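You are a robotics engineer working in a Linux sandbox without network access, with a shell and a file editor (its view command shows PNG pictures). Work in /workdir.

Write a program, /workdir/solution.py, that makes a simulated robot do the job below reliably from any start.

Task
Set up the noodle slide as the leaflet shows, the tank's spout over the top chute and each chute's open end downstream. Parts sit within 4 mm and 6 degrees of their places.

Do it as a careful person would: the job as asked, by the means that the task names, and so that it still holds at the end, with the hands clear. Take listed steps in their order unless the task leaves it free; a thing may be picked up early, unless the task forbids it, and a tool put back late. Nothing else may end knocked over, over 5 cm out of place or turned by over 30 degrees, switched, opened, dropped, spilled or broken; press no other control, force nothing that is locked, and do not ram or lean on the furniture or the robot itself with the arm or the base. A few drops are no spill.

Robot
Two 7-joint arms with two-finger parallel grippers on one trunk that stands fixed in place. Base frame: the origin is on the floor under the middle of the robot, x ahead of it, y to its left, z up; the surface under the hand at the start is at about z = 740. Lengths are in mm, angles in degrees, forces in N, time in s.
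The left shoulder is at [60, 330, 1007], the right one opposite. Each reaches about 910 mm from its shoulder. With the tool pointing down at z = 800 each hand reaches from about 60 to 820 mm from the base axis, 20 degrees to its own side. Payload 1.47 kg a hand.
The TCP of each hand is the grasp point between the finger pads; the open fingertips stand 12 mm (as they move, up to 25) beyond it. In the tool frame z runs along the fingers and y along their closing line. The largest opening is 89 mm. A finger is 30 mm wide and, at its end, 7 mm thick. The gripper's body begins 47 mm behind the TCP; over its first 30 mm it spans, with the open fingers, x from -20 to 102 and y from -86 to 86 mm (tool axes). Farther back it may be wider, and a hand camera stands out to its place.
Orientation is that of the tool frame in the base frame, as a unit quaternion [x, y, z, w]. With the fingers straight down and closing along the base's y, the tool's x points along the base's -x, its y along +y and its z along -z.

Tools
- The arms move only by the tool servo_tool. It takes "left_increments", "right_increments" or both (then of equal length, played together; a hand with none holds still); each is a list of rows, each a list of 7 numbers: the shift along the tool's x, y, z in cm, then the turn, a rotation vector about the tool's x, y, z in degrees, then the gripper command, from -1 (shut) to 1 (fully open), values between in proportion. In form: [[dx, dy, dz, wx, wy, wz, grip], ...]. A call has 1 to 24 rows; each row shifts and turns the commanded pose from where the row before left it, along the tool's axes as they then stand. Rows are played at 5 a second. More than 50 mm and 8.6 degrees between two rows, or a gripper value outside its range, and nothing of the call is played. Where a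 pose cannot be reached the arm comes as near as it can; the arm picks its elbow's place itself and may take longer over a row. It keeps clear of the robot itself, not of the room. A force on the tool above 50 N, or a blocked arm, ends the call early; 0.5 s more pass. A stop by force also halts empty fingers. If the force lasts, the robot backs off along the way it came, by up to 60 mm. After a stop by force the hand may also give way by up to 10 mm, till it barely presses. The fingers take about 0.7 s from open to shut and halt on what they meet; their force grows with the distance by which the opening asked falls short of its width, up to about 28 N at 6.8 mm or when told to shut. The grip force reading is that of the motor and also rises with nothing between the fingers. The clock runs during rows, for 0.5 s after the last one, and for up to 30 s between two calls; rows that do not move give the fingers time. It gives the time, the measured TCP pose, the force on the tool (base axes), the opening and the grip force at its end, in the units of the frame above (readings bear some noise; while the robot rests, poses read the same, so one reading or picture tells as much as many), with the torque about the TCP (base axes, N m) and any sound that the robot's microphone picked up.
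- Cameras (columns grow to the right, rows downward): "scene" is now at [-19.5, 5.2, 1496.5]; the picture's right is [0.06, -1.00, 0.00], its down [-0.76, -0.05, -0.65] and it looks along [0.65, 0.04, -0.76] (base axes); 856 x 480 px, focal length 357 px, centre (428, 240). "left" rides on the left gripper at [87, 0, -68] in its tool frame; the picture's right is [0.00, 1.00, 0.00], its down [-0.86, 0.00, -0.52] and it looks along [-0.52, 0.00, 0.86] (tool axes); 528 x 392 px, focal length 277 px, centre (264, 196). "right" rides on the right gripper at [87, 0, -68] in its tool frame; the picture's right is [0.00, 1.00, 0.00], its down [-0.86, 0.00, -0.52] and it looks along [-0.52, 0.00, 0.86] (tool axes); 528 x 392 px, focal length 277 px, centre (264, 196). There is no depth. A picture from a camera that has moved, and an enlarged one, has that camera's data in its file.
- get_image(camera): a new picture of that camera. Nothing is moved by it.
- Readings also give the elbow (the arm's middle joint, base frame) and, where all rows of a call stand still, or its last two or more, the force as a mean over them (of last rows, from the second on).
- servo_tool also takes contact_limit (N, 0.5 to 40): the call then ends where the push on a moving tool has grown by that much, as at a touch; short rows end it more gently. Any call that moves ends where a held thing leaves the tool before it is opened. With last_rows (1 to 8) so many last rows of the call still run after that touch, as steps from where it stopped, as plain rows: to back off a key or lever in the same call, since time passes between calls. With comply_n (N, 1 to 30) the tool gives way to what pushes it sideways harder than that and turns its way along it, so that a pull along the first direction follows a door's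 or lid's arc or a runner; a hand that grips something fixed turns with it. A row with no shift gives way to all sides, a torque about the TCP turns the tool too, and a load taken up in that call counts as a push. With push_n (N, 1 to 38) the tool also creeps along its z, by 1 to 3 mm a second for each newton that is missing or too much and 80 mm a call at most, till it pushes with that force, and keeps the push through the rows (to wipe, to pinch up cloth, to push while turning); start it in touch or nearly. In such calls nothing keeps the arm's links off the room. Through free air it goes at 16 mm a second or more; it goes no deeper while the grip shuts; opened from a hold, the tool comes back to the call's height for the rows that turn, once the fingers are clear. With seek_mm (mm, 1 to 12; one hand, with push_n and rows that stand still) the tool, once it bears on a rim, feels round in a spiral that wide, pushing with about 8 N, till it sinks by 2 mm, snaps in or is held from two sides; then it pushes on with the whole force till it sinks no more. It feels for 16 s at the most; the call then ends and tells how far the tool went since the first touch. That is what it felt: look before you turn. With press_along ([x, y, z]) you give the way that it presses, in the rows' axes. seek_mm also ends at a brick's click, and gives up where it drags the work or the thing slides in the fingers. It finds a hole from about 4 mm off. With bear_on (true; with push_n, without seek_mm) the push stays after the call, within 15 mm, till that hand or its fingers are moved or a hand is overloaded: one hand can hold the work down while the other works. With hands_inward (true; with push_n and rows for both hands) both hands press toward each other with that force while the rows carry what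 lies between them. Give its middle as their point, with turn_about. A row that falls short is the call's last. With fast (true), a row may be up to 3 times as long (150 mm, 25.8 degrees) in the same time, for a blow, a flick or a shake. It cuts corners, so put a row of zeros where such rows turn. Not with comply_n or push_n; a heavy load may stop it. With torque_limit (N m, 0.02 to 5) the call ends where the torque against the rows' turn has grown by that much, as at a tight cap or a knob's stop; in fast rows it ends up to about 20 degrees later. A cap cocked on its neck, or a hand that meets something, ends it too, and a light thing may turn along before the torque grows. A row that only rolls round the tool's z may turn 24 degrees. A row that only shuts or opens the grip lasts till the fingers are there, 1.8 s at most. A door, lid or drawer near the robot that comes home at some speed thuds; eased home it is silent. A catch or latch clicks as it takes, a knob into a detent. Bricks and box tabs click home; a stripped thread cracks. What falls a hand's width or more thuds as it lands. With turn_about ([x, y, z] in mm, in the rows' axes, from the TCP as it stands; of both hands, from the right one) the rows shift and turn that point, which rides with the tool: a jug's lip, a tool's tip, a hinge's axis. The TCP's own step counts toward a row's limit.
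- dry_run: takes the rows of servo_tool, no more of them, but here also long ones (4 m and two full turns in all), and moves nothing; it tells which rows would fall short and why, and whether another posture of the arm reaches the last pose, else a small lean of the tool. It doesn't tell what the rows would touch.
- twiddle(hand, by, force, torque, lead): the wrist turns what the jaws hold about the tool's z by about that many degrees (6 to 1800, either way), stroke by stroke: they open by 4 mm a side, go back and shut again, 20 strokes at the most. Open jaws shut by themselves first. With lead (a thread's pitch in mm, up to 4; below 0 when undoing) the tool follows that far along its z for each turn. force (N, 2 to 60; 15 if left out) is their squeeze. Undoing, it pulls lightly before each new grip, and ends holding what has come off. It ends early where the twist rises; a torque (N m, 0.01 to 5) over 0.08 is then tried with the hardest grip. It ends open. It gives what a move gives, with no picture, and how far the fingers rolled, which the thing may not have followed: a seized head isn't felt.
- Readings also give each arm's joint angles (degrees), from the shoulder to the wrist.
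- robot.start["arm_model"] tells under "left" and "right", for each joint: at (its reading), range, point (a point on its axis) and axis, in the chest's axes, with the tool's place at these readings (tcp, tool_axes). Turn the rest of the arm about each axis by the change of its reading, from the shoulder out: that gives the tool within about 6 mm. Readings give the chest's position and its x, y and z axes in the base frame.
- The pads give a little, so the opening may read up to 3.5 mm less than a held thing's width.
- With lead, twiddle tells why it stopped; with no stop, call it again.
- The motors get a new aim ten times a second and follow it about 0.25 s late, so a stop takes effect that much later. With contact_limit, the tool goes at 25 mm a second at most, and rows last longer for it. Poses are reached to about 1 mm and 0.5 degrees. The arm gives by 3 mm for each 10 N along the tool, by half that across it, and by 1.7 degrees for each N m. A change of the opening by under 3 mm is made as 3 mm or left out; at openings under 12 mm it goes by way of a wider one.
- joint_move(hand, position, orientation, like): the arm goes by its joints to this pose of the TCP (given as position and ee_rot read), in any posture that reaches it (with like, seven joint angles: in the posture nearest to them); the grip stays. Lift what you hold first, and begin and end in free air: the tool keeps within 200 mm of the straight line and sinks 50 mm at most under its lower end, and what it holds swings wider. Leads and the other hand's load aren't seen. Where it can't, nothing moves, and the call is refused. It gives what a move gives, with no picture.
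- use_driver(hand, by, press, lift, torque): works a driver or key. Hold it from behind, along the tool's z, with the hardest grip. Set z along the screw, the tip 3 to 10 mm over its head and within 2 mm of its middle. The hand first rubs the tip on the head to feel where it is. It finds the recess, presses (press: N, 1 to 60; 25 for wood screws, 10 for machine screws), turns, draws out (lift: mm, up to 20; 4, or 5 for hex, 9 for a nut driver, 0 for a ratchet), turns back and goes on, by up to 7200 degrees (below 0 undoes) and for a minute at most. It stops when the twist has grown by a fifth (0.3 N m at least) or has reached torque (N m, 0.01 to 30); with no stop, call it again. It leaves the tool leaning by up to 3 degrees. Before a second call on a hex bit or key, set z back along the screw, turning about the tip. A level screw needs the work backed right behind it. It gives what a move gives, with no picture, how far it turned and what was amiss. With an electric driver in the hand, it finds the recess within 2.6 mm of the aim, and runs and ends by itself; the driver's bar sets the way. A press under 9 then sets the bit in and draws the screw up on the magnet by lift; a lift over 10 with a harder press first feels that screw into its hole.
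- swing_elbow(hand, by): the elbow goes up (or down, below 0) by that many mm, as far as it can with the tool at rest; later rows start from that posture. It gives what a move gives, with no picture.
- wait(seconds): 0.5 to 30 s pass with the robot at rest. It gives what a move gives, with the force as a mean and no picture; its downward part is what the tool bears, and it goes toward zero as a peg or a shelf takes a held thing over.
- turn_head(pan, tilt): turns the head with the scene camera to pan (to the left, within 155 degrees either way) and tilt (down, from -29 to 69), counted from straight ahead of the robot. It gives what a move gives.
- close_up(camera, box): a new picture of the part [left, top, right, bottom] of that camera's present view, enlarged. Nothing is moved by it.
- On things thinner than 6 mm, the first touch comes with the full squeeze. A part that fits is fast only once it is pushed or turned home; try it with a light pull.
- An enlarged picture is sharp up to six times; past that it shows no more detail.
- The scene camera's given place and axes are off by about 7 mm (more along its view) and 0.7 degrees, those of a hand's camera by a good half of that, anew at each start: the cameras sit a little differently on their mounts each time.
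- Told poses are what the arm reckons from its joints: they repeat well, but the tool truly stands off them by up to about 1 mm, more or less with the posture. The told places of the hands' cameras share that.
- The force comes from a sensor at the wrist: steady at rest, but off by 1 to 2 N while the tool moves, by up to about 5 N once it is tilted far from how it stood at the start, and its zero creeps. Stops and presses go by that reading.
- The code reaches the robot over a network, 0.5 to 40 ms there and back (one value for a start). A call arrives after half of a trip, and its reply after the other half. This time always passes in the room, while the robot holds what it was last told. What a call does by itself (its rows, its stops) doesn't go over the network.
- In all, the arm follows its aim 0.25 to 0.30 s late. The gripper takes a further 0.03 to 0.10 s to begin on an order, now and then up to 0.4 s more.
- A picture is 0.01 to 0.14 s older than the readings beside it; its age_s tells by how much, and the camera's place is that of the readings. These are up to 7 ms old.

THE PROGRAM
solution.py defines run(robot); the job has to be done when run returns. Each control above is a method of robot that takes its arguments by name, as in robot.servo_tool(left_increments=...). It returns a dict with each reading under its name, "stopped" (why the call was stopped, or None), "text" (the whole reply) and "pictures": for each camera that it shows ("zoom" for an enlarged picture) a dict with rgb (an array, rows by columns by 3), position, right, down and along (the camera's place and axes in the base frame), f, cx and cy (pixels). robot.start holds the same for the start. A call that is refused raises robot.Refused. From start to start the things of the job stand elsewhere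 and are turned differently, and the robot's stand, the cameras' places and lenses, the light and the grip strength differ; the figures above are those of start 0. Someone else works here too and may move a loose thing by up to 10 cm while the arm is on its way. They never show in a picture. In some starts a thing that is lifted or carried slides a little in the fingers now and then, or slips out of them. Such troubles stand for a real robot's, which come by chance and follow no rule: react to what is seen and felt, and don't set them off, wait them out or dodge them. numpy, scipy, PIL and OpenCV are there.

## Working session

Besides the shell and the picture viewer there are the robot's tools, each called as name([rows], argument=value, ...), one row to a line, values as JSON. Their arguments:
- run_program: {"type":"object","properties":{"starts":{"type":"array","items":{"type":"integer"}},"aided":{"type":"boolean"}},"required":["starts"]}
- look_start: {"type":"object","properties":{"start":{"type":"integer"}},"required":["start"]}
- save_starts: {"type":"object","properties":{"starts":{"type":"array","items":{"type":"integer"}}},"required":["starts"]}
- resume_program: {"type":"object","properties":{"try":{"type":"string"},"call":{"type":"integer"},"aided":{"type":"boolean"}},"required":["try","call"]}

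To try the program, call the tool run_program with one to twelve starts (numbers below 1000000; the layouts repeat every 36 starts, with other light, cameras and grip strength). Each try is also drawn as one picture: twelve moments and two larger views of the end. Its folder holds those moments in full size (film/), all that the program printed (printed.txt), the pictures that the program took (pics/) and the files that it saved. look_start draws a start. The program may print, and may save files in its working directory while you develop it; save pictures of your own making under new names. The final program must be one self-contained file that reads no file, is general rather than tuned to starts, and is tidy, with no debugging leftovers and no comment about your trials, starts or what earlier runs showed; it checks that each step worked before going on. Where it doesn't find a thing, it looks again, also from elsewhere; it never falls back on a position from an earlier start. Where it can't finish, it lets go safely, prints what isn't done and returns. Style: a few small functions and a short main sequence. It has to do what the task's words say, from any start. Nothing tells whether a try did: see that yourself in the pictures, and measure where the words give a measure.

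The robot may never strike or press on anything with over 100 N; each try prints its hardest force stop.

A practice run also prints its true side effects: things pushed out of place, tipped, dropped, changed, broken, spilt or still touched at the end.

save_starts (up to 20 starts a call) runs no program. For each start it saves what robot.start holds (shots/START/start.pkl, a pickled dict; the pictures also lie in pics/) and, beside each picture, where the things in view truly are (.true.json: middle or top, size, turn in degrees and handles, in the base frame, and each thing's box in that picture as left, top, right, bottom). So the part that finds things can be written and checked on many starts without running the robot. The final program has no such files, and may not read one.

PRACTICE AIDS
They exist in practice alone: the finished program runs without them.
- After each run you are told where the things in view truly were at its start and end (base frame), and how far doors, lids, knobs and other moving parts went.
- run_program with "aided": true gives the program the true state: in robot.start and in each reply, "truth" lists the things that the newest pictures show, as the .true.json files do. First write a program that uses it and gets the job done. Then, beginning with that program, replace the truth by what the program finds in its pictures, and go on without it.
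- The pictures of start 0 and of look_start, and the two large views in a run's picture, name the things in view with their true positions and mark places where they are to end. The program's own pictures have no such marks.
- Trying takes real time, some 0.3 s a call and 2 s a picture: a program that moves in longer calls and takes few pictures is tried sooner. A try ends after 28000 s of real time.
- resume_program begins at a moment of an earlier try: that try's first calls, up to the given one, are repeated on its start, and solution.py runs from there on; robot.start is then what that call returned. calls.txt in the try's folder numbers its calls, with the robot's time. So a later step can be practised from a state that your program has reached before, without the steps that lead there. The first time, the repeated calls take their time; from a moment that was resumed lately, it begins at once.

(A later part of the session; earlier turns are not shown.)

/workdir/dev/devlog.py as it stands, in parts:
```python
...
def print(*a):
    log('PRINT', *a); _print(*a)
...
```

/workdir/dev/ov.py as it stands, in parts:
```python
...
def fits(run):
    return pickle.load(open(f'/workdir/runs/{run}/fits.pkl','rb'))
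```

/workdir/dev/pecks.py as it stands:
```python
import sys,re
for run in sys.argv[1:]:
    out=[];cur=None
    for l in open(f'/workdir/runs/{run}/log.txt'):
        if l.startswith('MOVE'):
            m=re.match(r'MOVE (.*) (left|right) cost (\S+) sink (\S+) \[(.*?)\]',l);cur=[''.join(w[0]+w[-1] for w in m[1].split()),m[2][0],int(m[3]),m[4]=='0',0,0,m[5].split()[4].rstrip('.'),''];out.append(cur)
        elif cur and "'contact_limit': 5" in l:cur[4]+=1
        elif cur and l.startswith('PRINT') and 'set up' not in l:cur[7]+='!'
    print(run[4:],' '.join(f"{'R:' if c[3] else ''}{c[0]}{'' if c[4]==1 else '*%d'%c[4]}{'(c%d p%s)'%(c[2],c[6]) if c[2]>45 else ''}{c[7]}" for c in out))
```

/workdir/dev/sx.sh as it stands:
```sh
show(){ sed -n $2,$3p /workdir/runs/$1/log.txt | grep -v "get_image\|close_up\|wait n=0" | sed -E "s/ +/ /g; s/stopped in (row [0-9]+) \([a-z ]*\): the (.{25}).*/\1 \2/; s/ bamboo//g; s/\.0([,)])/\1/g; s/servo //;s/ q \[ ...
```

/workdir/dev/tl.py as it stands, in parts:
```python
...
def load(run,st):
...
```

```bash
cd /workdir/dev; cat o1.txt o2.txt | cut -c190-330 | grep -v "^$"; cat t6.py | head -30; grep -c drop ../solution.py
```

```text
 mmpt 0.87 e1/0 mmpt 0.85 e1/0 stpt 0.84 e2/0 stpt 0.82 e1/0 ld 0.84 e0/0 tk 0.94 e3/1
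 mmpt 0.90 e4/0 mmpt 0.85 e4/0 stpt 0.77 e2/0 tk 0.98 e2/1 ld 0.89 e0/0 stpt 0.75 e0/0
 mmpt 0.90 e1/0 mmpt 0.82 e1/0 stpt 0.85 e1/0 stpt 0.83 e1/0 tk 0.98 e2/1 ld 0.80 e0/0
 mmpt 0.89 e2/0 mmpt 0.83 e2/0 stpt 0.84 e2/0 stpt 0.84 e4/0 tk 0.98 e3/1 ld 0.84 e0/0
 mmpt 0.88 e4/0 mmpt 0.83 e4/0 stpt 0.83 e4/0 stpt 0.79 e3/0 tk 0.97 e5/0 ld 0.90 e0/0
 mmpt 0.86 e1/0 mmpt 0.85 e1/0 stpt 0.89 e2/0 stpt 0.75 e2/0 tk 0.92 e1/2 ld 0.91 e0/0
 mmpt 0.87 e0/0 mmpt 0.81 e0/0 stpt 0.77 e1/0 tk 0.98 e1/0 ld 0.91 e0/0 stpt 0.78 e1/0
 mmpt 0.90 e1/0 mmpt 0.87 e2/0 stpt 0.83 e2/0 stpt 0.80 e2/0 tk 0.98 e2/0 ld 0.81 e0/0
 mmpt 0.86 e1/0 mmpt 0.78 e1/0 stpt 0.78 e1/0 stpt 0.72 e1/0 tk 0.98 e4/1 ld 0.96 e0/0
 mmpt 0.90 e0/0 mmpt 0.89 e0/0 stpt 0.80 e1/0 stpt 0.82 e1/0 tk 0.97 e3/0 ld 0.93 e0/0
"offline planner test on true layouts, with things found in the data"
from t2 import *
def bench_from(st):
    V,T,b=prep(st);S=pickle.load(open(f'/workdir/shots/{st}/start.pkl','rb'))
    B=Bench(FakeRobot(S));B.things=[b];tiles=V[1:7];t0=time.time();views=list(tiles)
    for fresh in [tiles]+[[V[i]] for i in (17,11,16,10,12,18)]:
        views+=[v for v in fresh if v not in views]
        for kind in filter(B.missing,SEARCH_ORDER):B.search(kind,views,fresh)
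        m=[k.name for k in SEARCH_ORDER if B.missing(k)]
        if not m:break
        print('   missing',m)
    s=''
    for c in B.things[1:]:
        e=min([(norm(t.pose[:2,3]-c.pose[:2,3]),abs(wrap(heading(t.pose[:3,0])-heading(c.pose[:3,0])))*bool(c.kind.period)) for t in T if t.kind is c.kind],default=(0,0))
        s+=' %s %.2f e%.0f/%.0f'%(''.join(w[0]+w[-1] for w in c.kind.name.split()),c.certainty,*e)
    print(st,'%.1fs'%(time.time()-t0),s)
    pickle.dump([(t.kind.name,t.pose) for t in B.things],open(f'things{st}.pkl','wb'))
    return B
if __name__=='__main__':
  for st in map(int,sys.argv[1:]):bench_from(st)
1
```

run_program(starts=[15,16,17,45,42,41], aided=true)

```text
start 15: the program ran to its end; ended at 801 s after 662 calls; force stops 0; side effects: none; picture: runs/015_start15/film.png
truly, at the start (base frame, mm): noodle slide board middle [566.0, 65.0, 754.0], turned -88.0 degrees; short bamboo post middle [809.0, -413.0, 784.0], turned 42.0 degrees; short bamboo post middle [674.0, -428.0, 784.0], turned 51.0 degrees; medium bamboo post middle [637.0, -308.0, 812.0], turned -85.0 degrees; medium bamboo post middle [642.0, -358.0, 812.0], turned -85.0 degrees; long bamboo post middle [682.0, -228.0, 834.0], turned -85.0 degrees; long bamboo post middle [687.0, -278.0, 834.0], turned -85.0 degrees; longest bamboo post middle [692.0, -328.0, 855.0], turned -85.0 degrees; long bamboo chute middle [563.0, 307.0, 766.0], turned -177.0 degrees; short bamboo chute middle [501.0, 499.0, 765.0], turned 180.0 degrees; long bamboo chute middle [551.0, 386.0, 766.0], turned -178.0 degrees; catch pail middle [522.0, -245.0, 762.0], turned 105.0 degrees; woven strainer middle [524.0, -487.0, 760.0], turned -1.0 degrees; dipping cup middle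 [386.0, -241.0, 765.0], turned 177.0 degrees; dipping cup middle [400.0, -120.0, 765.0], turned -2.0 degrees; bamboo water tank middle [762.0, 550.0, 775.0], turned 39.0 degrees
truly, at the end (base frame, mm): noodle slide board middle [566.0, 65.0, 754.0], turned -88.0 degrees; short bamboo post middle [503.0, 92.0, 790.0], turned 164.0 degrees; short bamboo post middle [508.0, -48.0, 790.0], turned 98.0 degrees; medium bamboo post middle [553.0, -71.0, 812.0], turned -90.0 degrees; long bamboo post middle [631.0, -13.0, 834.0], turned -113.0 degrees; long bamboo post middle [627.0, 127.0, 834.0], turned -83.0 degrees; longest bamboo post middle [624.0, 217.0, 855.0], turned -38.0 degrees; long bamboo chute middle [629.0, 57.0, 938.0], turned -88.0 degrees; short bamboo chute middle [588.0, -69.0, 894.0], turned -178.0 degrees; long bamboo chute middle [506.0, 23.0, 850.0], turned 92.0 degrees; catch pail middle [514.0, 183.0, 786.0], turned 166.0 degrees; woven strainer middle [513.0, 183.0, 803.0], turned 90.0 degrees; dipping cup middle [569.0, 83.0, 789.0], turned -136.0 degrees; dipping cup middle [571.0, 10.0, 789.0], turned 30.0 degrees; bamboo water tank middle [625.0, 199.0, 989.0], turned -88.0 degrees; tank lid middle [625.0, 216.0, 1031.0], turned 74.0 degrees
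the longest post cannot be set down as it is held
stopped in row 4 (left hand): the held thing left the tool; the commanded pose is now the measured one
The noodle slide is set up.

start 16: the program ran to its end; ended at 525 s after 430 calls; force stops 0; side effects: none; picture: runs/015_start16/film.png
truly, at the start (base frame, mm): noodle slide board middle [479.0, 82.0, 754.0], turned -99.0 degrees; short bamboo post middle [672.0, 177.0, 784.0], turned -41.0 degrees; short bamboo post middle [713.0, -301.0, 784.0], turned -123.0 degrees; medium bamboo post middle [594.0, -265.0, 812.0], turned -90.0 degrees; medium bamboo post middle [594.0, -315.0, 812.0], turned -90.0 degrees; long bamboo post middle [646.0, -190.0, 834.0], turned -90.0 degrees; long bamboo post middle [646.0, -240.0, 834.0], turned -90.0 degrees; longest bamboo post middle [646.0, -290.0, 855.0], turned -90.0 degrees; long bamboo chute middle [504.0, 361.0, 766.0], turned 180.0 degrees; short bamboo chute middle [443.0, 576.0, 765.0], turned -109.0 degrees; long bamboo chute middle [510.0, 423.0, 766.0], turned 180.0 degrees; catch pail middle [356.0, -408.0, 762.0], turned -92.0 degrees; woven strainer middle [491.0, -337.0, 760.0], turned -96.0 degrees; dipping cup middle [494.0, -211.0, 765.0], turned 126.0 degrees; dipping cup middle [509.0, -463.0, 765.0], turned -33.0 degrees; bamboo water tank middle [569.0, 518.0, 775.0], turned 176.0 degrees
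truly, at the end (base frame, mm): noodle slide board middle [479.0, 82.0, 754.0], turned -99.0 degrees; short bamboo post middle [422.0, 121.0, 790.0], turned -95.0 degrees; short bamboo post middle [399.0, -17.0, 790.0], turned -88.0 degrees; medium bamboo post middle [440.0, -49.0, 812.0], turned -54.0 degrees; medium bamboo post middle [509.0, -60.0, 812.0], turned 5.0 degrees; long bamboo post middle [527.0, -8.0, 834.0], turned -114.0 degrees; long bamboo post middle [550.0, 130.0, 834.0], turned -54.0 degrees; longest bamboo post middle [564.0, 220.0, 855.0], turned -39.0 degrees; long bamboo chute middle [504.0, 361.0, 766.0], turned 180.0 degrees; short bamboo chute middle [443.0, 576.0, 765.0], turned -109.0 degrees; long bamboo chute middle [510.0, 423.0, 766.0], turned 180.0 degrees; catch pail middle [451.0, 206.0, 786.0], turned -26.0 degrees; woven strainer middle [451.0, 207.0, 803.0], turned -60.0 degrees; dipping cup middle [484.0, 99.0, 789.0], turned 176.0 degrees; dipping cup middle [472.0, 27.0, 789.0], turned 36.0 degrees; bamboo water tank middle [569.0, 518.0, 775.0], turned 176.0 degrees
no hand can bring the long chute to its place
no hand can bring the long chute to its place
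Not in place: long chute, short chute, long chute, tank, lid

start 17: the program ran to its end; ended at 947 s after 781 calls; force stops 0; side effects: none; picture: runs/015_start17/film.png
truly, at the start (base frame, mm): noodle slide board middle [614.0, 160.0, 754.0], turned -91.0 degrees; short bamboo post middle [758.0, 3.0, 784.0], turned -96.0 degrees; short bamboo post middle [478.0, -224.0, 784.0], turned -75.0 degrees; medium bamboo post middle [658.0, -196.0, 812.0], turned -77.0 degrees; medium bamboo post middle [669.0, -245.0, 812.0], turned -77.0 degrees; long bamboo post middle [691.0, -111.0, 834.0], turned -77.0 degrees; long bamboo post middle [703.0, -160.0, 834.0], turned -77.0 degrees; longest bamboo post middle [714.0, -208.0, 855.0], turned -77.0 degrees; long bamboo chute middle [792.0, 468.0, 766.0], turned -1.0 degrees; short bamboo chute middle [499.0, 464.0, 765.0], turned 121.0 degrees; long bamboo chute middle [672.0, 646.0, 766.0], turned -28.0 degrees; catch pail middle [465.0, -122.0, 762.0], turned 83.0 degrees; woven strainer middle [554.0, -392.0, 760.0], turned -20.0 degrees; dipping cup middle [420.0, -291.0, 765.0], turned 180.0 degrees; dipping cup middle [449.0, 69.0, 765.0], turned 167.0 degrees; bamboo water tank middle [458.0, 641.0, 775.0], turned 161.0 degrees
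truly, at the end (base frame, mm): noodle slide board middle [614.0, 160.0, 754.0], turned -91.0 degrees; short bamboo post middle [552.0, 191.0, 790.0], turned -52.0 degrees; short bamboo post middle [551.0, 51.0, 790.0], turned -46.0 degrees; medium bamboo post middle [595.0, 26.0, 812.0], turned -78.0 degrees; long bamboo post middle [677.0, 219.0, 834.0], turned -48.0 degrees; long bamboo post middle [675.0, 79.0, 834.0], turned 12.0 degrees; longest bamboo post middle [679.0, 308.0, 855.0], turned -63.0 degrees; long bamboo chute middle [676.0, 149.0, 938.0], turned -91.0 degrees; short bamboo chute middle [630.0, 25.0, 894.0], turned 179.0 degrees; long bamboo chute middle [552.0, 122.0, 850.0], turned 89.0 degrees; catch pail middle [568.0, 279.0, 786.0], turned 127.0 degrees; woven strainer middle [570.0, 279.0, 803.0], turned 37.0 degrees; dipping cup middle [617.0, 105.0, 789.0], turned -122.0 degrees; dipping cup middle [618.0, 178.0, 789.0], turned -180.0 degrees; bamboo water tank middle [678.0, 291.0, 989.0], turned -92.0 degrees; tank lid middle [679.0, 308.0, 1031.0], turned -116.0 degrees
the longest post does not go into its seat
the left arm fell short
The noodle slide is set up.

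start 45: the program ran to its end; ended at 1594 s after 1004 calls; force stops 0; side effects: none; picture: runs/015_start45/film.png
truly, at the start (base frame, mm): noodle slide board middle [666.0, 135.0, 754.0], turned -90.0 degrees; short bamboo post middle [831.0, -179.0, 784.0], turned 2.0 degrees; short bamboo post middle [814.0, -99.0, 784.0], turned 173.0 degrees; medium bamboo post middle [684.0, -216.0, 812.0], turned -90.0 degrees; medium bamboo post middle [684.0, -266.0, 812.0], turned -90.0 degrees; long bamboo post middle [737.0, -141.0, 834.0], turned -90.0 degrees; long bamboo post middle [737.0, -191.0, 834.0], turned -90.0 degrees; longest bamboo post middle [736.0, -241.0, 855.0], turned -90.0 degrees; long bamboo chute middle [650.0, 402.0, 766.0], turned -2.0 degrees; short bamboo chute middle [485.0, 626.0, 765.0], turned 170.0 degrees; long bamboo chute middle [574.0, 486.0, 766.0], turned 178.0 degrees; catch pail middle [582.0, -154.0, 762.0], turned -87.0 degrees; woven strainer middle [712.0, -411.0, 760.0], turned 133.0 degrees; dipping cup middle [472.0, -85.0, 765.0], turned 109.0 degrees; dipping cup middle [525.0, -256.0, 765.0], turned 82.0 degrees; bamboo water tank middle [639.0, 594.0, 775.0], turned 7.0 degrees
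truly, at the end (base frame, mm): noodle slide board middle [666.0, 135.0, 754.0], turned -90.0 degrees; short bamboo post middle [503.0, 34.0, 784.0], turned 60.0 degrees; short bamboo post middle [638.0, 24.0, 776.0], turned 95.0 degrees; medium bamboo post middle [718.0, 0.0, 812.0], turned -91.0 degrees; medium bamboo post middle [648.0, 0.0, 812.0], turned -136.0 degrees; long bamboo post middle [727.0, 55.0, 834.0], turned -136.0 degrees; long bamboo post middle [728.0, 194.0, 834.0], turned -29.0 degrees; longest bamboo post middle [728.0, 285.0, 855.0], turned -16.0 degrees; long bamboo chute middle [650.0, 402.0, 766.0], turned -2.0 degrees; short bamboo chute middle [485.0, 626.0, 765.0], turned 170.0 degrees; long bamboo chute middle [574.0, 486.0, 766.0], turned 178.0 degrees; catch pail middle [618.0, 253.0, 786.0], turned -102.0 degrees; woven strainer middle [619.0, 252.0, 803.0], turned -169.0 degrees; dipping cup middle [668.0, 153.0, 789.0], turned 138.0 degrees; dipping cup middle [667.0, 80.0, 789.0], turned 128.0 degrees; bamboo water tank middle [639.0, 594.0, 775.0], turned 7.0 degrees
the short post did not stay
the right arm fell short
the right arm fell short
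the right arm fell short
the left arm fell short
no hand can bring the short post to its place
the right arm fell short
the right arm fell short
Not in place: short post, short post, long chute, short chute, long chute, tank, lid

start 42: the program ran to its end; ended at 754 s after 619 calls; force stops 0; side effects: none; picture: runs/015_start42/film.png
truly, at the start (base frame, mm): noodle slide board middle [520.0, 40.0, 754.0], turned -90.0 degrees; short bamboo post middle [765.0, -337.0, 784.0], turned 41.0 degrees; short bamboo post middle [599.0, -481.0, 784.0], turned -167.0 degrees; medium bamboo post middle [609.0, -314.0, 812.0], turned -86.0 degrees; medium bamboo post middle [612.0, -364.0, 812.0], turned -86.0 degrees; long bamboo post middle [656.0, -236.0, 834.0], turned -86.0 degrees; long bamboo post middle [659.0, -285.0, 834.0], turned -86.0 degrees; longest bamboo post middle [663.0, -335.0, 855.0], turned -86.0 degrees; long bamboo chute middle [541.0, 280.0, 766.0], turned 173.0 degrees; short bamboo chute middle [461.0, 500.0, 765.0], turned -36.0 degrees; long bamboo chute middle [488.0, 364.0, 766.0], turned -179.0 degrees; catch pail middle [455.0, -235.0, 762.0], turned -79.0 degrees; woven strainer middle [478.0, -400.0, 760.0], turned -70.0 degrees; dipping cup middle [419.0, -524.0, 765.0], turned -97.0 degrees; dipping cup middle [351.0, -11.0, 765.0], turned 142.0 degrees; bamboo water tank middle [665.0, 512.0, 775.0], turned -105.0 degrees
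truly, at the end (base frame, mm): noodle slide board middle [520.0, 40.0, 754.0], turned -90.0 degrees; short bamboo post middle [458.0, 69.0, 790.0], turned 161.0 degrees; short bamboo post middle [459.0, -70.0, 790.0], turned -121.0 degrees; medium bamboo post middle [503.0, -95.0, 812.0], turned -55.0 degrees; medium bamboo post middle [573.0, -95.0, 812.0], turned 5.0 degrees; long bamboo post middle [582.0, -40.0, 834.0], turned -115.0 degrees; long bamboo post middle [582.0, 100.0, 834.0], turned -40.0 degrees; longest bamboo post middle [582.0, 190.0, 855.0], turned -41.0 degrees; long bamboo chute middle [458.0, 0.0, 850.0], turned 90.0 degrees; short bamboo chute middle [537.0, -96.0, 894.0], turned 180.0 degrees; long bamboo chute middle [582.0, 30.0, 938.0], turned -90.0 degrees; catch pail middle [472.0, 157.0, 786.0], turned -32.0 degrees; woven strainer middle [473.0, 158.0, 803.0], turned -24.0 degrees; dipping cup middle [522.0, 59.0, 789.0], turned 9.0 degrees; dipping cup middle [522.0, -15.0, 789.0], turned 158.0 degrees; bamboo water tank middle [582.0, 173.0, 989.0], turned -90.0 degrees
the tank is not where it was
The noodle slide is set up.

start 41: the program ran to its end; ended at 891 s after 759 calls; force stops 0; side effects: none; picture: runs/015_start41/film.png
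truly, at the start (base frame, mm): noodle slide board middle [560.0, 146.0, 754.0], turned -96.0 degrees; short bamboo post middle [573.0, -357.0, 784.0], turned 174.0 degrees; short bamboo post middle [650.0, -370.0, 784.0], turned 78.0 degrees; medium bamboo post middle [634.0, -197.0, 812.0], turned -91.0 degrees; medium bamboo post middle [633.0, -247.0, 812.0], turned -91.0 degrees; long bamboo post middle [687.0, -123.0, 834.0], turned -91.0 degrees; long bamboo post middle [686.0, -173.0, 834.0], turned -91.0 degrees; longest bamboo post middle [685.0, -223.0, 855.0], turned -91.0 degrees; long bamboo chute middle [514.0, 402.0, 766.0], turned -172.0 degrees; short bamboo chute middle [347.0, 435.0, 765.0], turned 92.0 degrees; long bamboo chute middle [702.0, 533.0, 766.0], turned 169.0 degrees; catch pail middle [507.0, -178.0, 762.0], turned -83.0 degrees; woven strainer middle [482.0, -357.0, 760.0], turned 98.0 degrees; dipping cup middle [366.0, 76.0, 765.0], turned -81.0 degrees; dipping cup middle [370.0, -74.0, 765.0], turned -39.0 degrees; bamboo water tank middle [457.0, 521.0, 775.0], turned 170.0 degrees
truly, at the end (base frame, mm): noodle slide board middle [560.0, 146.0, 754.0], turned -96.0 degrees; short bamboo post middle [486.0, 43.0, 790.0], turned -147.0 degrees; short bamboo post middle [501.0, 182.0, 790.0], turned -167.0 degrees; medium bamboo post middle [528.0, 14.0, 812.0], turned -67.0 degrees; medium bamboo post middle [598.0, 6.0, 812.0], turned -127.0 degrees; long bamboo post middle [613.0, 60.0, 834.0], turned -112.0 degrees; long bamboo post middle [628.0, 198.0, 834.0], turned 23.0 degrees; longest bamboo post middle [638.0, 288.0, 855.0], turned -66.0 degrees; long bamboo chute middle [494.0, 113.0, 850.0], turned 84.0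 degrees; short bamboo chute middle [564.0, 10.0, 894.0], turned 173.0 degrees; long bamboo chute middle [621.0, 129.0, 938.0], turned -96.0 degrees; catch pail middle [527.0, 268.0, 786.0], turned -74.0 degrees; woven strainer middle [528.0, 267.0, 803.0], turned 152.0 degrees; dipping cup middle [564.0, 163.0, 789.0], turned -57.0 degrees; dipping cup middle [557.0, 91.0, 789.0], turned -31.0 degrees; bamboo water tank middle [636.0, 271.0, 989.0], turned -96.0 degrees
the longest post is not where it was
the longest post does not go into its seat
The noodle slide is set up.
```

```bash
cd /workdir/dev; python3 pecks.py 015_start15 015_start16 015_start17 015_start45 015_start42 015_start41; for s in 15 17 41 45; do echo $s; grep -n "PRINT\|MOVE" ../runs/015_start$s/log.txt | grep -B1 PRINT | cut -c1-130; done; cat t27.py; tail -5 ../runs/015_start16/log.txt | cut -c1-200
```

```text
start15 pl sr cp cp stpt mmpt mmpt lgpt ltpt! lgpt ltpt stpt lgce stce lgce*0! lgce(c48 p-0) tk ld(c75 p25)
start16 pl sr cp cp stpt stpt ltpt mmpt mmpt lgpt lgpt!!!
start17 pl sr cp cp stpt mmpt mmpt lgpt lgpt stpt ltpt*9(c57 p55)! ltpt*0! ltpt lgce stce lgce tk ld(c91 p38)
start45 pl sr cp cp mmpt mmpt lgpt(c46 p25) stpt*2! stpt*0(c67 p38)! stpt*0(c173 p-44)! stpt*0(c145 p-18)! lgpt*4(c98 p55) R:ltpt ltpt R:stpt(c519 p0) stpt*0(c183 p-18)!! stpt*0(c149 p-18)! stpt*0(c196 p-44)!!
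start42 pl sr cp cp stpt ltpt mmpt mmpt lgpt lgpt stpt lgce stce lgce tk*0! tk ld(c88 p38)
start41 pl sr cp cp stpt mmpt mmpt lgpt stpt lgpt ltpt*0! ltpt*9(c62 p55)! ltpt lgce stce lgce tk ld
15
481:MOVE longest post right cost 28 sink 18 [  0. 628. -62.  -0.  25.   0.] [623.7 215.8 746. ] cpu 49
501:PRINT the longest post cannot be set down as it is held
--
819:MOVE long chute left cost 18 sink 10.0 [  -3.  503. -220.    6.   -0.    0.] [628.9  56.4 912. ] cpu 61
835:PRINT stopped in row 4 (left hand): the held thing left the tool; the commanded pose is now the measured one
--
942:MOVE lid left cost 75 sink 7 [ -61.  801. -223.    1.   25.    0.] [ 624.6  215.5 1017. ] cpu 76
991:PRINT The noodle slide is set up.
17
625:MOVE longest post left cost 57 sink 18 [-40. 840. -64.  -5.  55.   0.] [679.4 308.4 746. ] cpu 54
820:PRINT the longest post does not go into its seat
882:MOVE longest post left cost 1 sink 18 [  7. 614. -66.  -7.  -0.  -0.] [679.4 308.4 746. ] cpu 58
885:PRINT the left arm fell short
--
1161:MOVE lid left cost 91 sink 7 [ -64.  820. -224.  -11.   38.    0.] [ 679.5  307.4 1017. ] cpu 75
1214:PRINT The noodle slide is set up.
41
589:MOVE longest post left cost 37 sink 18 [-41. 831. -62.  -4.  38.   0.] [637.4 288.8 746. ] cpu 54
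601:PRINT the longest post is not where it was
614:MOVE longest post right cost 62 sink 18 [ 10. 631. -64.   5.  55.   0.] [637.4 288.8 746. ] cpu 55
816:PRINT the longest post does not go into its seat
--
1111:MOVE lid left cost 39 sink 7 [ -64.  706. -227.    4.   -0.    0.] [ 637.6  289.1 1017. ] cpu 73
1158:PRINT The noodle slide is set up.
45
465:MOVE short post right cost 20 sink 18 [  17.  784. -198.   -2.   25.    0.] [602.4  24.7 746. ] cpu 64
554:PRINT the short post did not stay
600:MOVE short post right cost 67 sink 18 [  11.  781. -198.  -56.   38.    0.] [602.4  24.7 746. ] cpu 100
627:PRINT the right arm fell short
682:MOVE short post right cost 173 sink 18 [  38.  574. -230.  133.  -44.  -10.] [602.4  24.7 746. ] cpu 126
711:PRINT the right arm fell short
768:MOVE short post right cost 145 sink 18 [  38.  484. -231.  -44.  -18.   -9.] [602.4  24.7 746. ] cpu 158
794:PRINT the right arm fell short
--
1131:MOVE short post left cost 183 sink 18 [ -19.  408. -234.   19.  -18.    1.] [602.4  24.7 746. ] cpu 194
1157:PRINT the left arm fell short
1214:PRINT no hand can bring the short post to its place
1256:MOVE short post right cost 149 sink 18 [  43.  543. -232.    4.  -18.   -6.] [602.4  24.7 746. ] cpu 250
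1281:PRINT the right arm fell short
1339:MOVE short post right cost 196 sink 18 [  35.  545. -230.  142.  -44.   12.] [602.4  24.7 746. ] cpu 281
1367:PRINT the right arm fell short
1398:PRINT Not in place: short post, short post, long chute, short chute, long chute, tank, lid
"planner on random lying posts"
from t9 import *
rng=np.random.default_rng(1)
for st in range(0,8):
    S=pickle.load(open(f'/workdir/shots/{st}/start.pkl','rb'));out=[]
    for rep in range(3):
        B=Bench(FakeRobot(S));B.things=[Thing(KINDS[n],p) for n,p in pickle.load(open(f'things{st}.pkl','rb'))];B.ground=[t.pose[:2,3] for t in B.things]
        posts=[t for t in B.things if t.kind in POSTS.values()];t=posts[rng.integers(7)];used=[t];last=None
        for pl in PLACES[:11]:
            c=[x for x in B.all(pl.kind) if x not in used]
            if c:c[0].pose=B.board.pose@pl.pose;used.append(c[0])
        p0=t.pose[:3,3]*(1,1,0)
        while 1:
            t.pose=frame(p0+(*rng.normal(0,70,2),752),rng.uniform(0,360))@frame(pitch=90)@frame((0,0,-t.kind.height/2))
            if Room(B.others(t)).distance(apply(t.pose,t.kind.skin),False).min()>1:break
        s='%s(%d,%d) y%d:'%(t.kind.name[:7],*t.middle[:2],heading(t.pose[:3,2]))
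        for i in range(4):
            if not next_step(B) is STEPS[3]:s+=' OK';break
            try:m=choose(B,STEPS[3])
            except Trouble as e:s+=' FAIL';break
            s+=' %s%d/%d'%(m.arm.side[0],m.cost,tilt(m.goal));t.pose=m.goal
        out.append(s)
    print(st,' | '.join(out),flush=True)
  c428 close_up {'camera': 'scene', 'box': [413, 100, 686, 253]}
  c429 close_up {'camera': 'scene', 'box': [272, 101, 544, 254]}
  c430 close_up {'camera': 'scene', 'box': [131, 103, 404, 256]}
PRINT Not in place: long chute, short chute, long chute, tank, lid
cpu 55.526896674
```

View /workdir/runs/015_start16/film.png

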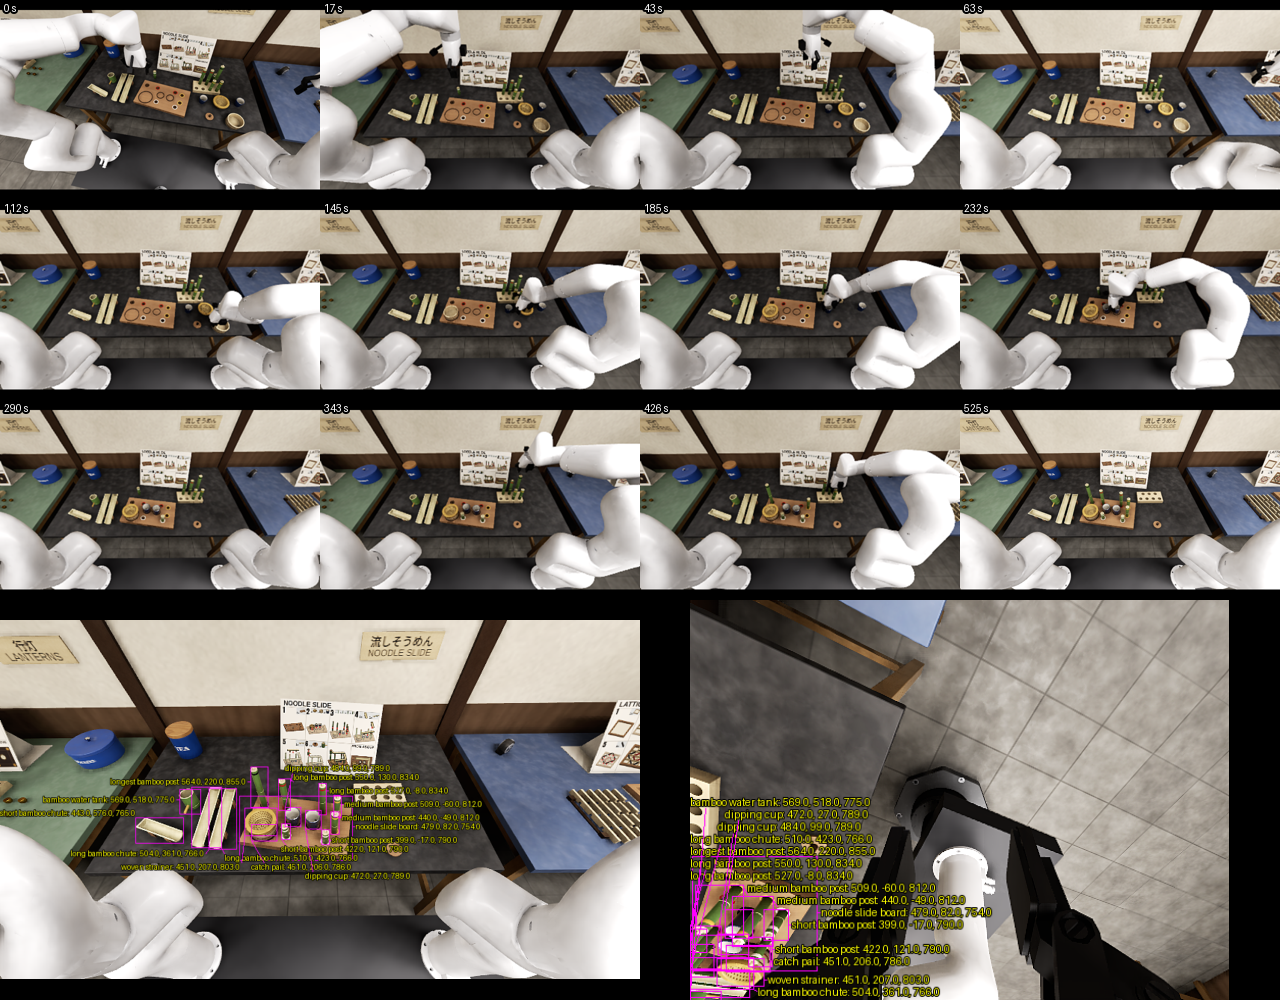

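```bash
cd /workdir/dev; sh sx.sh 015_start15 481 503; echo; sh sx.sh 015_start17 625 720 | grep -v "^ c.*n=2 " ; python3 - <<'E'
import pickle
for r in ('015_start17','015_start41'):
    F=pickle.load(open(f'/workdir/runs/{r}/fits.pkl','rb'))
    print(r,[(n,f['who'][0]) for n,f in enumerate(F) if f['kind']=='longest post'])
E
```

```text
MOVE longest post right cost 28 sink 18 [ 0. 628. -62. -0. 25. 0.] [623.7 215.8 746. ] cpu 49
 c324 t=405.8 n=1 r [631.4, -13.8, 973.9] F [-0.1, 0.2, -0.2] w 42.4 
 c325 t=406.8 n=2 r [631.2, -13.4, 1035.4] F [0.2, -0.1, -0.1] w 42.4 
 c326 t=410.0 n=9 r [689.8, -326.9, 1036.4] F [-0.3, 0.5, -0.3] w 42.4 
 c327 t=411.5 n=1 r [687.5, -330, 1015.2] F [-0.3, 0.9, -0.2] w 42.4 
 FIT51 follow_thing longest post sup 0.65 n89 [1.] d [-0.5 0.72 -0.02 0. 0. 0. ] at [ 690.8 -327.9 746. ] tilt 0.0 sh [0. 0. 0.]
 c330 t=415.9 n=8 r [687.7, -327.7, 944.7] F [-0.3, 0.6, -0.2] w 42.4 {'contact_limit': 6} 
 FIT52 follow_thing longest post sup 0.59 n100 [0. 1. 0.9] d [-0.06 0.15 -0.04 0. 0. 0. ] at [ 690.8 -327.8 745.9] tilt 0.0 sh [0. 0. 0.]
 c333 t=418.1 n=1 r [687.7, -327.6, 944.9] F [-0.4, 0.4, -0.3] w 24.0 
 T [('longest post', (691, -327, 855), -85, 0)]
 c334 t=419.4 n=4 r [687.4, -327.7, 976.8] F [-0.3, 0.5, -1.2] w 24.0 
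 T [('longest post', (691, -327, 887), -85, 0)]
 FIT53 measure_load longest post sup 0.75 n223 [0.4 1. 1. ] d [ 0.15 -0.37 -0.68 -0.21 0.49 -0.16] at [ 692. -328. 778.6] tilt 0.5 sh [ 0. -0.6 1. ]
PRINT the longest post cannot be set down as it is held
 c338 t=421.3 n=1 r [687.7, -327.8, 996.2] F [-0.1, 0.4, -0.6] w 24.0 
 T [('longest post', (691, -327, 906), -85, 0)]

MOVE longest post left cost 57 sink 18 [-40. 840. -64. -5. 55. 0.] [679.4 308.4 746. ] cpu 54
 c412 t=553.1 n=7 r [542.7, 181.3, 1150.3] F [-0.3, 0, -0.4] w 42.3 
 c413 t=558.5 n=24 r [501.6, -557.8, 1150.4] F [-0.5, -0.4, -0.2] w 42.3 
 c414 t=561.4 n=12 r [229, -679.5, 1150.9] F [-0.3, -0.1, -0.3] w 42.3 
 c415 t=562.9 joint n=0 r [229.6, -680.1, 1150.2] F [-0.2, -0.6, -0.3] w 42.3 
 c416 t=563.6 n=1 l [229.8, 678.8, 1149.9] F [0, 0, 0.7] w 42.3 
 c417 t=569.8 n=24 l [719.5, 353.2, 1148.8] F [0.3, 0.1, 0.2] w 42.3 
 c418 t=574.3 n=16 l [708.7, -203.8, 1150.5] F [0.5, 0.1, 0.0] w 42.3 
 c419 t=576.4 n=4 l [708, -205.5, 1013.9] F [0.4, 0, 0.2] w 42.3 
 FIT64 follow_thing longest post sup 0.52 n31 [0.7] d [ 2.94 -1.38 -0. 0. 0. 0. ] at [ 714.8 -210.4 746. ] tilt 0.0 sh [0. 0. 0.]
 c422 t=580.9 n=8 l [710.5, -206.7, 942.5] F [0.1, 0.1, 0.3] w 42.3 {'contact_limit': 6} 
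 FIT65 follow_thing longest post sup 0.52 n33 [0.9] d [-0.45 -0.39 0.22 0. 0. 0. ] at [ 714.4 -210.8 746.2] tilt 0.0 sh [0. 0. 0.]
 c425 t=583.0 n=1 l [710.5, -206.7, 942.8] F [0.2, 0.1, 0.5] w 23.2 
 c426 t=584.4 n=4 l [710.3, -207, 974.7] F [0.3, 0.1, -0.1] w 23.2 
 T [('longest post', (714, -209, 887), -77, 0)]
 T [('longest post', (714, -208, 887), -77, 0)]
 FIT66 measure_load longest post sup 0.89 n123 [0.7 1. ] d [-2.34 -0.27 -1.37 0.17 0.95 0.37] at [ 715.8 -210.6 777.1] tilt 1.0 sh [-2.3 1.2 -2. ]
 c430 t=587.3 n=5 l [710.3, -207.8, 1134.8] F [0.3, 0, 0.1] w 23.2 
 T [('longest post', (714, -210, 1047), -77, 0)]
 c431 t=591.6 n=15 l [677.8, 307.2, 1135.2] F [0.5, -0.1, -0.3] w 23.2 
 T [('longest post', (680, 308, 1048), -33, 1)]
 c432 t=594.4 n=5 l [675.3, 305.9, 974.6] F [0.6, 0.2, 0.1] w 23.2 
 T [('longest post', (678, 307, 887), -33, 1)]
 FIT67 measure_load longest post sup 0.86 n114 [0.5 1. ] d [-2.08 0.07 0.66 -0.15 -0.05 0.06] at [680.3 307.7 777. ] tilt 0.4 sh [-1.1 -0.4 -1.2]
 T [('longest post', (677, 309, 879), -33, 1)]
 T [('longest post', (677, 308, 880), -33, 1)]
 FIT68 measure_load longest post sup 0.81 n111 [0.4 1. ] d [-1.46 0.17 0.63 -0.23 0.08 -0. ] at [680.4 308.4 769.5] tilt 0.2 sh [-1.2 -0.3 -1.2]
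 FIT69 measure_load longest post sup 0.86 n103 [0.5 1. ] d [ 2.95 -0.17 -1.98 -0.21 0.26 0.02] at [681.5 308.8 768.7] tilt 0.4 sh [-1.2 -0.1 -0.6]
 T [('longest post', (675, 308, 882), -32, 2)]
 T [('longest post', (676, 308, 881), -33, 1)]
 T [('longest post', (675, 307, 882), -33, 2)]
 T [('longest post', (675, 308, 881), -33, 2)]
 c445 t=605.2 n=13 l [674.2, 307, 960.1] F [0.4, 0.1, 0.4] w 23.2 {'contact_limit': 5} row 7 force on the tool changed
 T [('longest post', (676, 307, 873), -32, 2)]
 c446 t=606.0 n=1 l [673.8, 307.1, 968.2] F [0.4, 0, -0.1] w 23.2 
 T [('longest post', (675, 307, 881), -33, 2)]
 T [('longest post', (676, 307, 881), -32, 2)]
 FIT70 measure_load longest post sup 0.84 n112 [0.5 1. ] d [-0.93 0.11 -0.81 -0.2 0.01 -0.02] at [679.5 308.2 769.5] tilt 0.1 sh [-1.2 -0.5 -1.2]
 c450 t=609.1 n=13 l [674, 307.4, 960.1] F [0.6, -0.1, 0.9] w 23.2 {'contact_limit': 5} row 7 force on the tool changed
 T [('longest post', (676, 308, 873), -33, 1)]
 c451 t=609.9 n=1 l [673.8, 307, 968.3] F [0.5, -0.2, -0.1] w 23.2 
 T [('longest post', (675, 307, 881), -33, 2)]
 T [('longest post', (676, 307, 881), -33, 2)]
 FIT71 measure_load longest post sup 0.81 n111 [0.5 1. ] d [-1.05 0.02 -0.61 -0.21 -0.06 -0.02] at [679.3 308.8 770.1] tilt 0.3 sh [-1. -0.2 -1.4]
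 FIT72 measure_load longest post sup 0.86 n102 [0.5 1. ] d [ 3.64 -0.17 -3.73 -0.21 -0.01 -0.03] at [679.6 309. 769.7] tilt 0.3 sh [-1. 0. -1.]
 T [('longest post', (676, 308, 881), -32, 2)]
 T [('longest post', (676, 307, 882), -33, 1)]
 T [('longest post', (676, 308, 881), -32, 2)]
 T [('longest post', (675, 308, 881), -32, 2)]
 c459 t=616.9 n=13 l [673.2, 306.9, 960.0] F [0.4, 0.4, 1.2] w 23.2 {'contact_limit': 5} row 7 force on the tool changed
 T [('longest post', (675, 307, 873), -33, 1)]
 c460 t=617.6 n=1 l [672.9, 306.8, 967.9] F [0.5, 0.4, 0.1] w 23.2 
 T [('longest post', (675, 307, 880), -33, 1)]
 T [('longest post', (675, 307, 881), -33, 1)]
 FIT73 measure_load longest post sup 0.81 n107 [0.4 1. ] d [-0.32 0.18 -0.75 -0.21 -0.26 0.02] at [678.2 308. 770.1] tilt 0.2 sh [-1.2 -0.5 -1.3]
 T [('longest post', (676, 307, 881), -32, 2)]
 T [('longest post', (677, 308, 882), -33, 1)]
 T [('longest post', (677, 308, 880), -32, 1)]
 T [('longest post', (676, 307, 881), -33, 2)]
 c468 t=624.7 n=14 l [675, 308, 960.2] F [0.2, -0.1, 0.6] w 23.2 {'contact_limit': 5} row 8 force on the tool changed
015_start17 [(64, 'f'), (65, 'f'), (66, 'm'), (67, 'm'), (68, 'm'), (69, 'm'), (70, 'm'), (71, 'm'), (72, 'm'), (73, 'm'), (74, 'm'), (75, 'm'), (76, 'm'), (77, 'm'), (78, 'm'), (79, 'm'), (80, 'm'), (81, 'm'), (82, 'm'), (83, 'm'), (84, 'm'), (85, 'm'), (86, 'm'), (87, 'm'), (88, 'c'), (89, 'c'), (90, 'f'), (91, 'f'), (92, 'm'), (93, 'm'), (94, 'm'), (95, 't')]
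015_start41 [(63, 'f'), (64, 'f'), (65, 'f'), (66, 'm'), (67, 'm'), (68, 'm'), (69, 'm'), (70, 'm'), (71, 'm'), (72, 'm'), (73, 'm'), (74, 'm'), (75, 'm'), (76, 'm'), (77, 'm'), (78, 'm'), (79, 'm'), (80, 'm'), (81, 'm'), (82, 'm'), (83, 'm'), (84, 'm'), (85, 'm'), (86, 'm'), (87, 'm'), (88, 'm'), (89, 'm'), (90, 'f'), (91, 'f'), (92, 'm'), (93, 'm'), (94, 'm'), (95, 't')]
```

```bash
cd /workdir/dev; python3 fv.py 015_start17:65,67,68,69,70 015_start41:67,68 ; python3 t31.py 015_start17:66,67,68,69,70,71 015_start41:66,67,68,69,70,71 014_start17:93,94,95,96
```

```text
66 p55 0 0.89 n123 [ 0.1 -1.8] t1.0| 0.89 n123 [ 0.1 -1.8] t1.0| 0.90 n120 [ 0.  -1.8] t1.0| 0.90 n119 [ 0.  -1.8] t1.0|
67 p54 1 0.86 n114 [2.4 0. ] t0.4| 0.86 n114 [2.4 0. ] t0.4| 0.87 n114 [2.4 0. ] t0.4| 0.88 n110 [2.4 0. ] t0.4|
68 p54 1 0.81 n111 [3.1 0.5] t0.2| 0.81 n111 [3.1 0.5] t0.2| 0.81 n111 [3.1 0.5] t0.2| 0.81 n107 [2.9 0.4] t0.1|
69 p54 1 0.86 n103 [3.8 0.8] t0.4| 0.86 n103 [3.8 0.8] t0.4| 0.86 n103 [3.8 0.9] t0.4| 0.88 n99 [3.7 0.8] t0.3|
70 p54 2 0.84 n112 [3.5 1.1] t0.1| 0.84 n112 [3.5 1.1] t0.1| 0.84 n112 [3.5 1.1] t0.1| 0.85 n108 [3.2 0.9] t0.1|
71 p54 2 0.81 n111 [3.2 1.3] t0.3| 0.81 n111 [3.2 1.3] t0.3| 0.81 n111 [3.2 1.3] t0.3| 0.82 n107 [3.1 1.3] t0.3|
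015_start17 0 sd [1.24 1.03 0.59 0.96] lk 0.85 | 0.1 sd [1.24 1.03 0.59 0.96] lk 0.85 | 0.17 sd [1.26 1.04 0.61 0.96] lk 0.85 | 0.25 sd [1.19 1.01 0.52 0.94] lk 0.86
66 p55 0 0.83 n119 [2.1 1. ] t1.0| 0.83 n119 [2.1 1. ] t1.0| 0.84 n117 [2.1 1. ] t1.0| 0.84 n115 [2.1 1. ] t1.0|
67 p54 1 0.80 n113 [1.5 1.1] t0.3| 0.80 n113 [1.5 1.1] t0.3| 0.81 n111 [1.5 1.1] t0.3| 0.81 n109 [1.5 1.1] t0.3|
68 p54 1 0.85 n109 [2.7 1.7] t0.3| 0.85 n109 [2.7 1.7] t0.3| 0.87 n107 [2.7 1.7] t0.3| 0.87 n105 [2.8 1.7] t0.3|
69 p54 1 0.82 n111 [2.2 1.9] t0.3| 0.82 n111 [2.2 1.9] t0.3| 0.83 n109 [2.2 1.9] t0.3| 0.83 n107 [2.2 1.9] t0.3|
70 p54 1 0.78 n112 [1.2 1.3] t0.2| 0.78 n112 [1.2 1.3] t0.2| 0.80 n110 [1.2 1.3] t0.2| 0.79 n108 [1.2 1.3] t0.2|
71 p54 1 0.85 n103 [2.6 2. ] t0.2| 0.85 n103 [2.6 2. ] t0.2| 0.87 n101 [2.7 2. ] t0.2| 0.87 n99 [2.7 2. ] t0.2|
015_start41 0 sd [0.55 0.39 1.07 0.65] lk 0.82 | 0.1 sd [0.55 0.39 1.07 0.65] lk 0.82 | 0.17 sd [0.55 0.38 1.07 0.65] lk 0.84 | 0.25 sd [0.56 0.39 1.08 0.65] lk 0.84
93 p55 0 0.69 n32 [ 1.6 -0.9] t1.9| 0.69 n32 [ 1.6 -0.9] t1.9| 0.69 n32 [ 1.6 -0.9] t1.9| 0.69 n32 [ 1.6 -0.9] t1.9|
94 p55 0 0.87 n120 [2.  0.3] t0.9| 0.87 n120 [2.  0.3] t0.9| 0.87 n120 [2.  0.3] t0.9| 0.88 n116 [1.9 0.3] t0.8|
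95 p55 0 0.87 n120 [2.4 0.5] t1.0| 0.87 n120 [2.4 0.5] t1.0| 0.87 n120 [2.4 0.5] t0.9| 0.88 n116 [2.4 0.5] t0.9|
96 p55 1 0.79 n121 [1.7 0.9] t1.3| 0.79 n121 [1.7 0.9] t1.3| 0.79 n120 [1.6 0.9] t1.3| 0.81 n117 [1.5 0.8] t1.2|
014_start17 0 sd [0.31 0.69 1.36 0.57] lk 0.80 | 0.1 sd [0.31 0.69 1.36 0.57] lk 0.80 | 0.17 sd [0.32 0.69 1.35 0.57] lk 0.80 | 0.25 sd [0.34 0.67 1.33 0.59] lk 0.81
```

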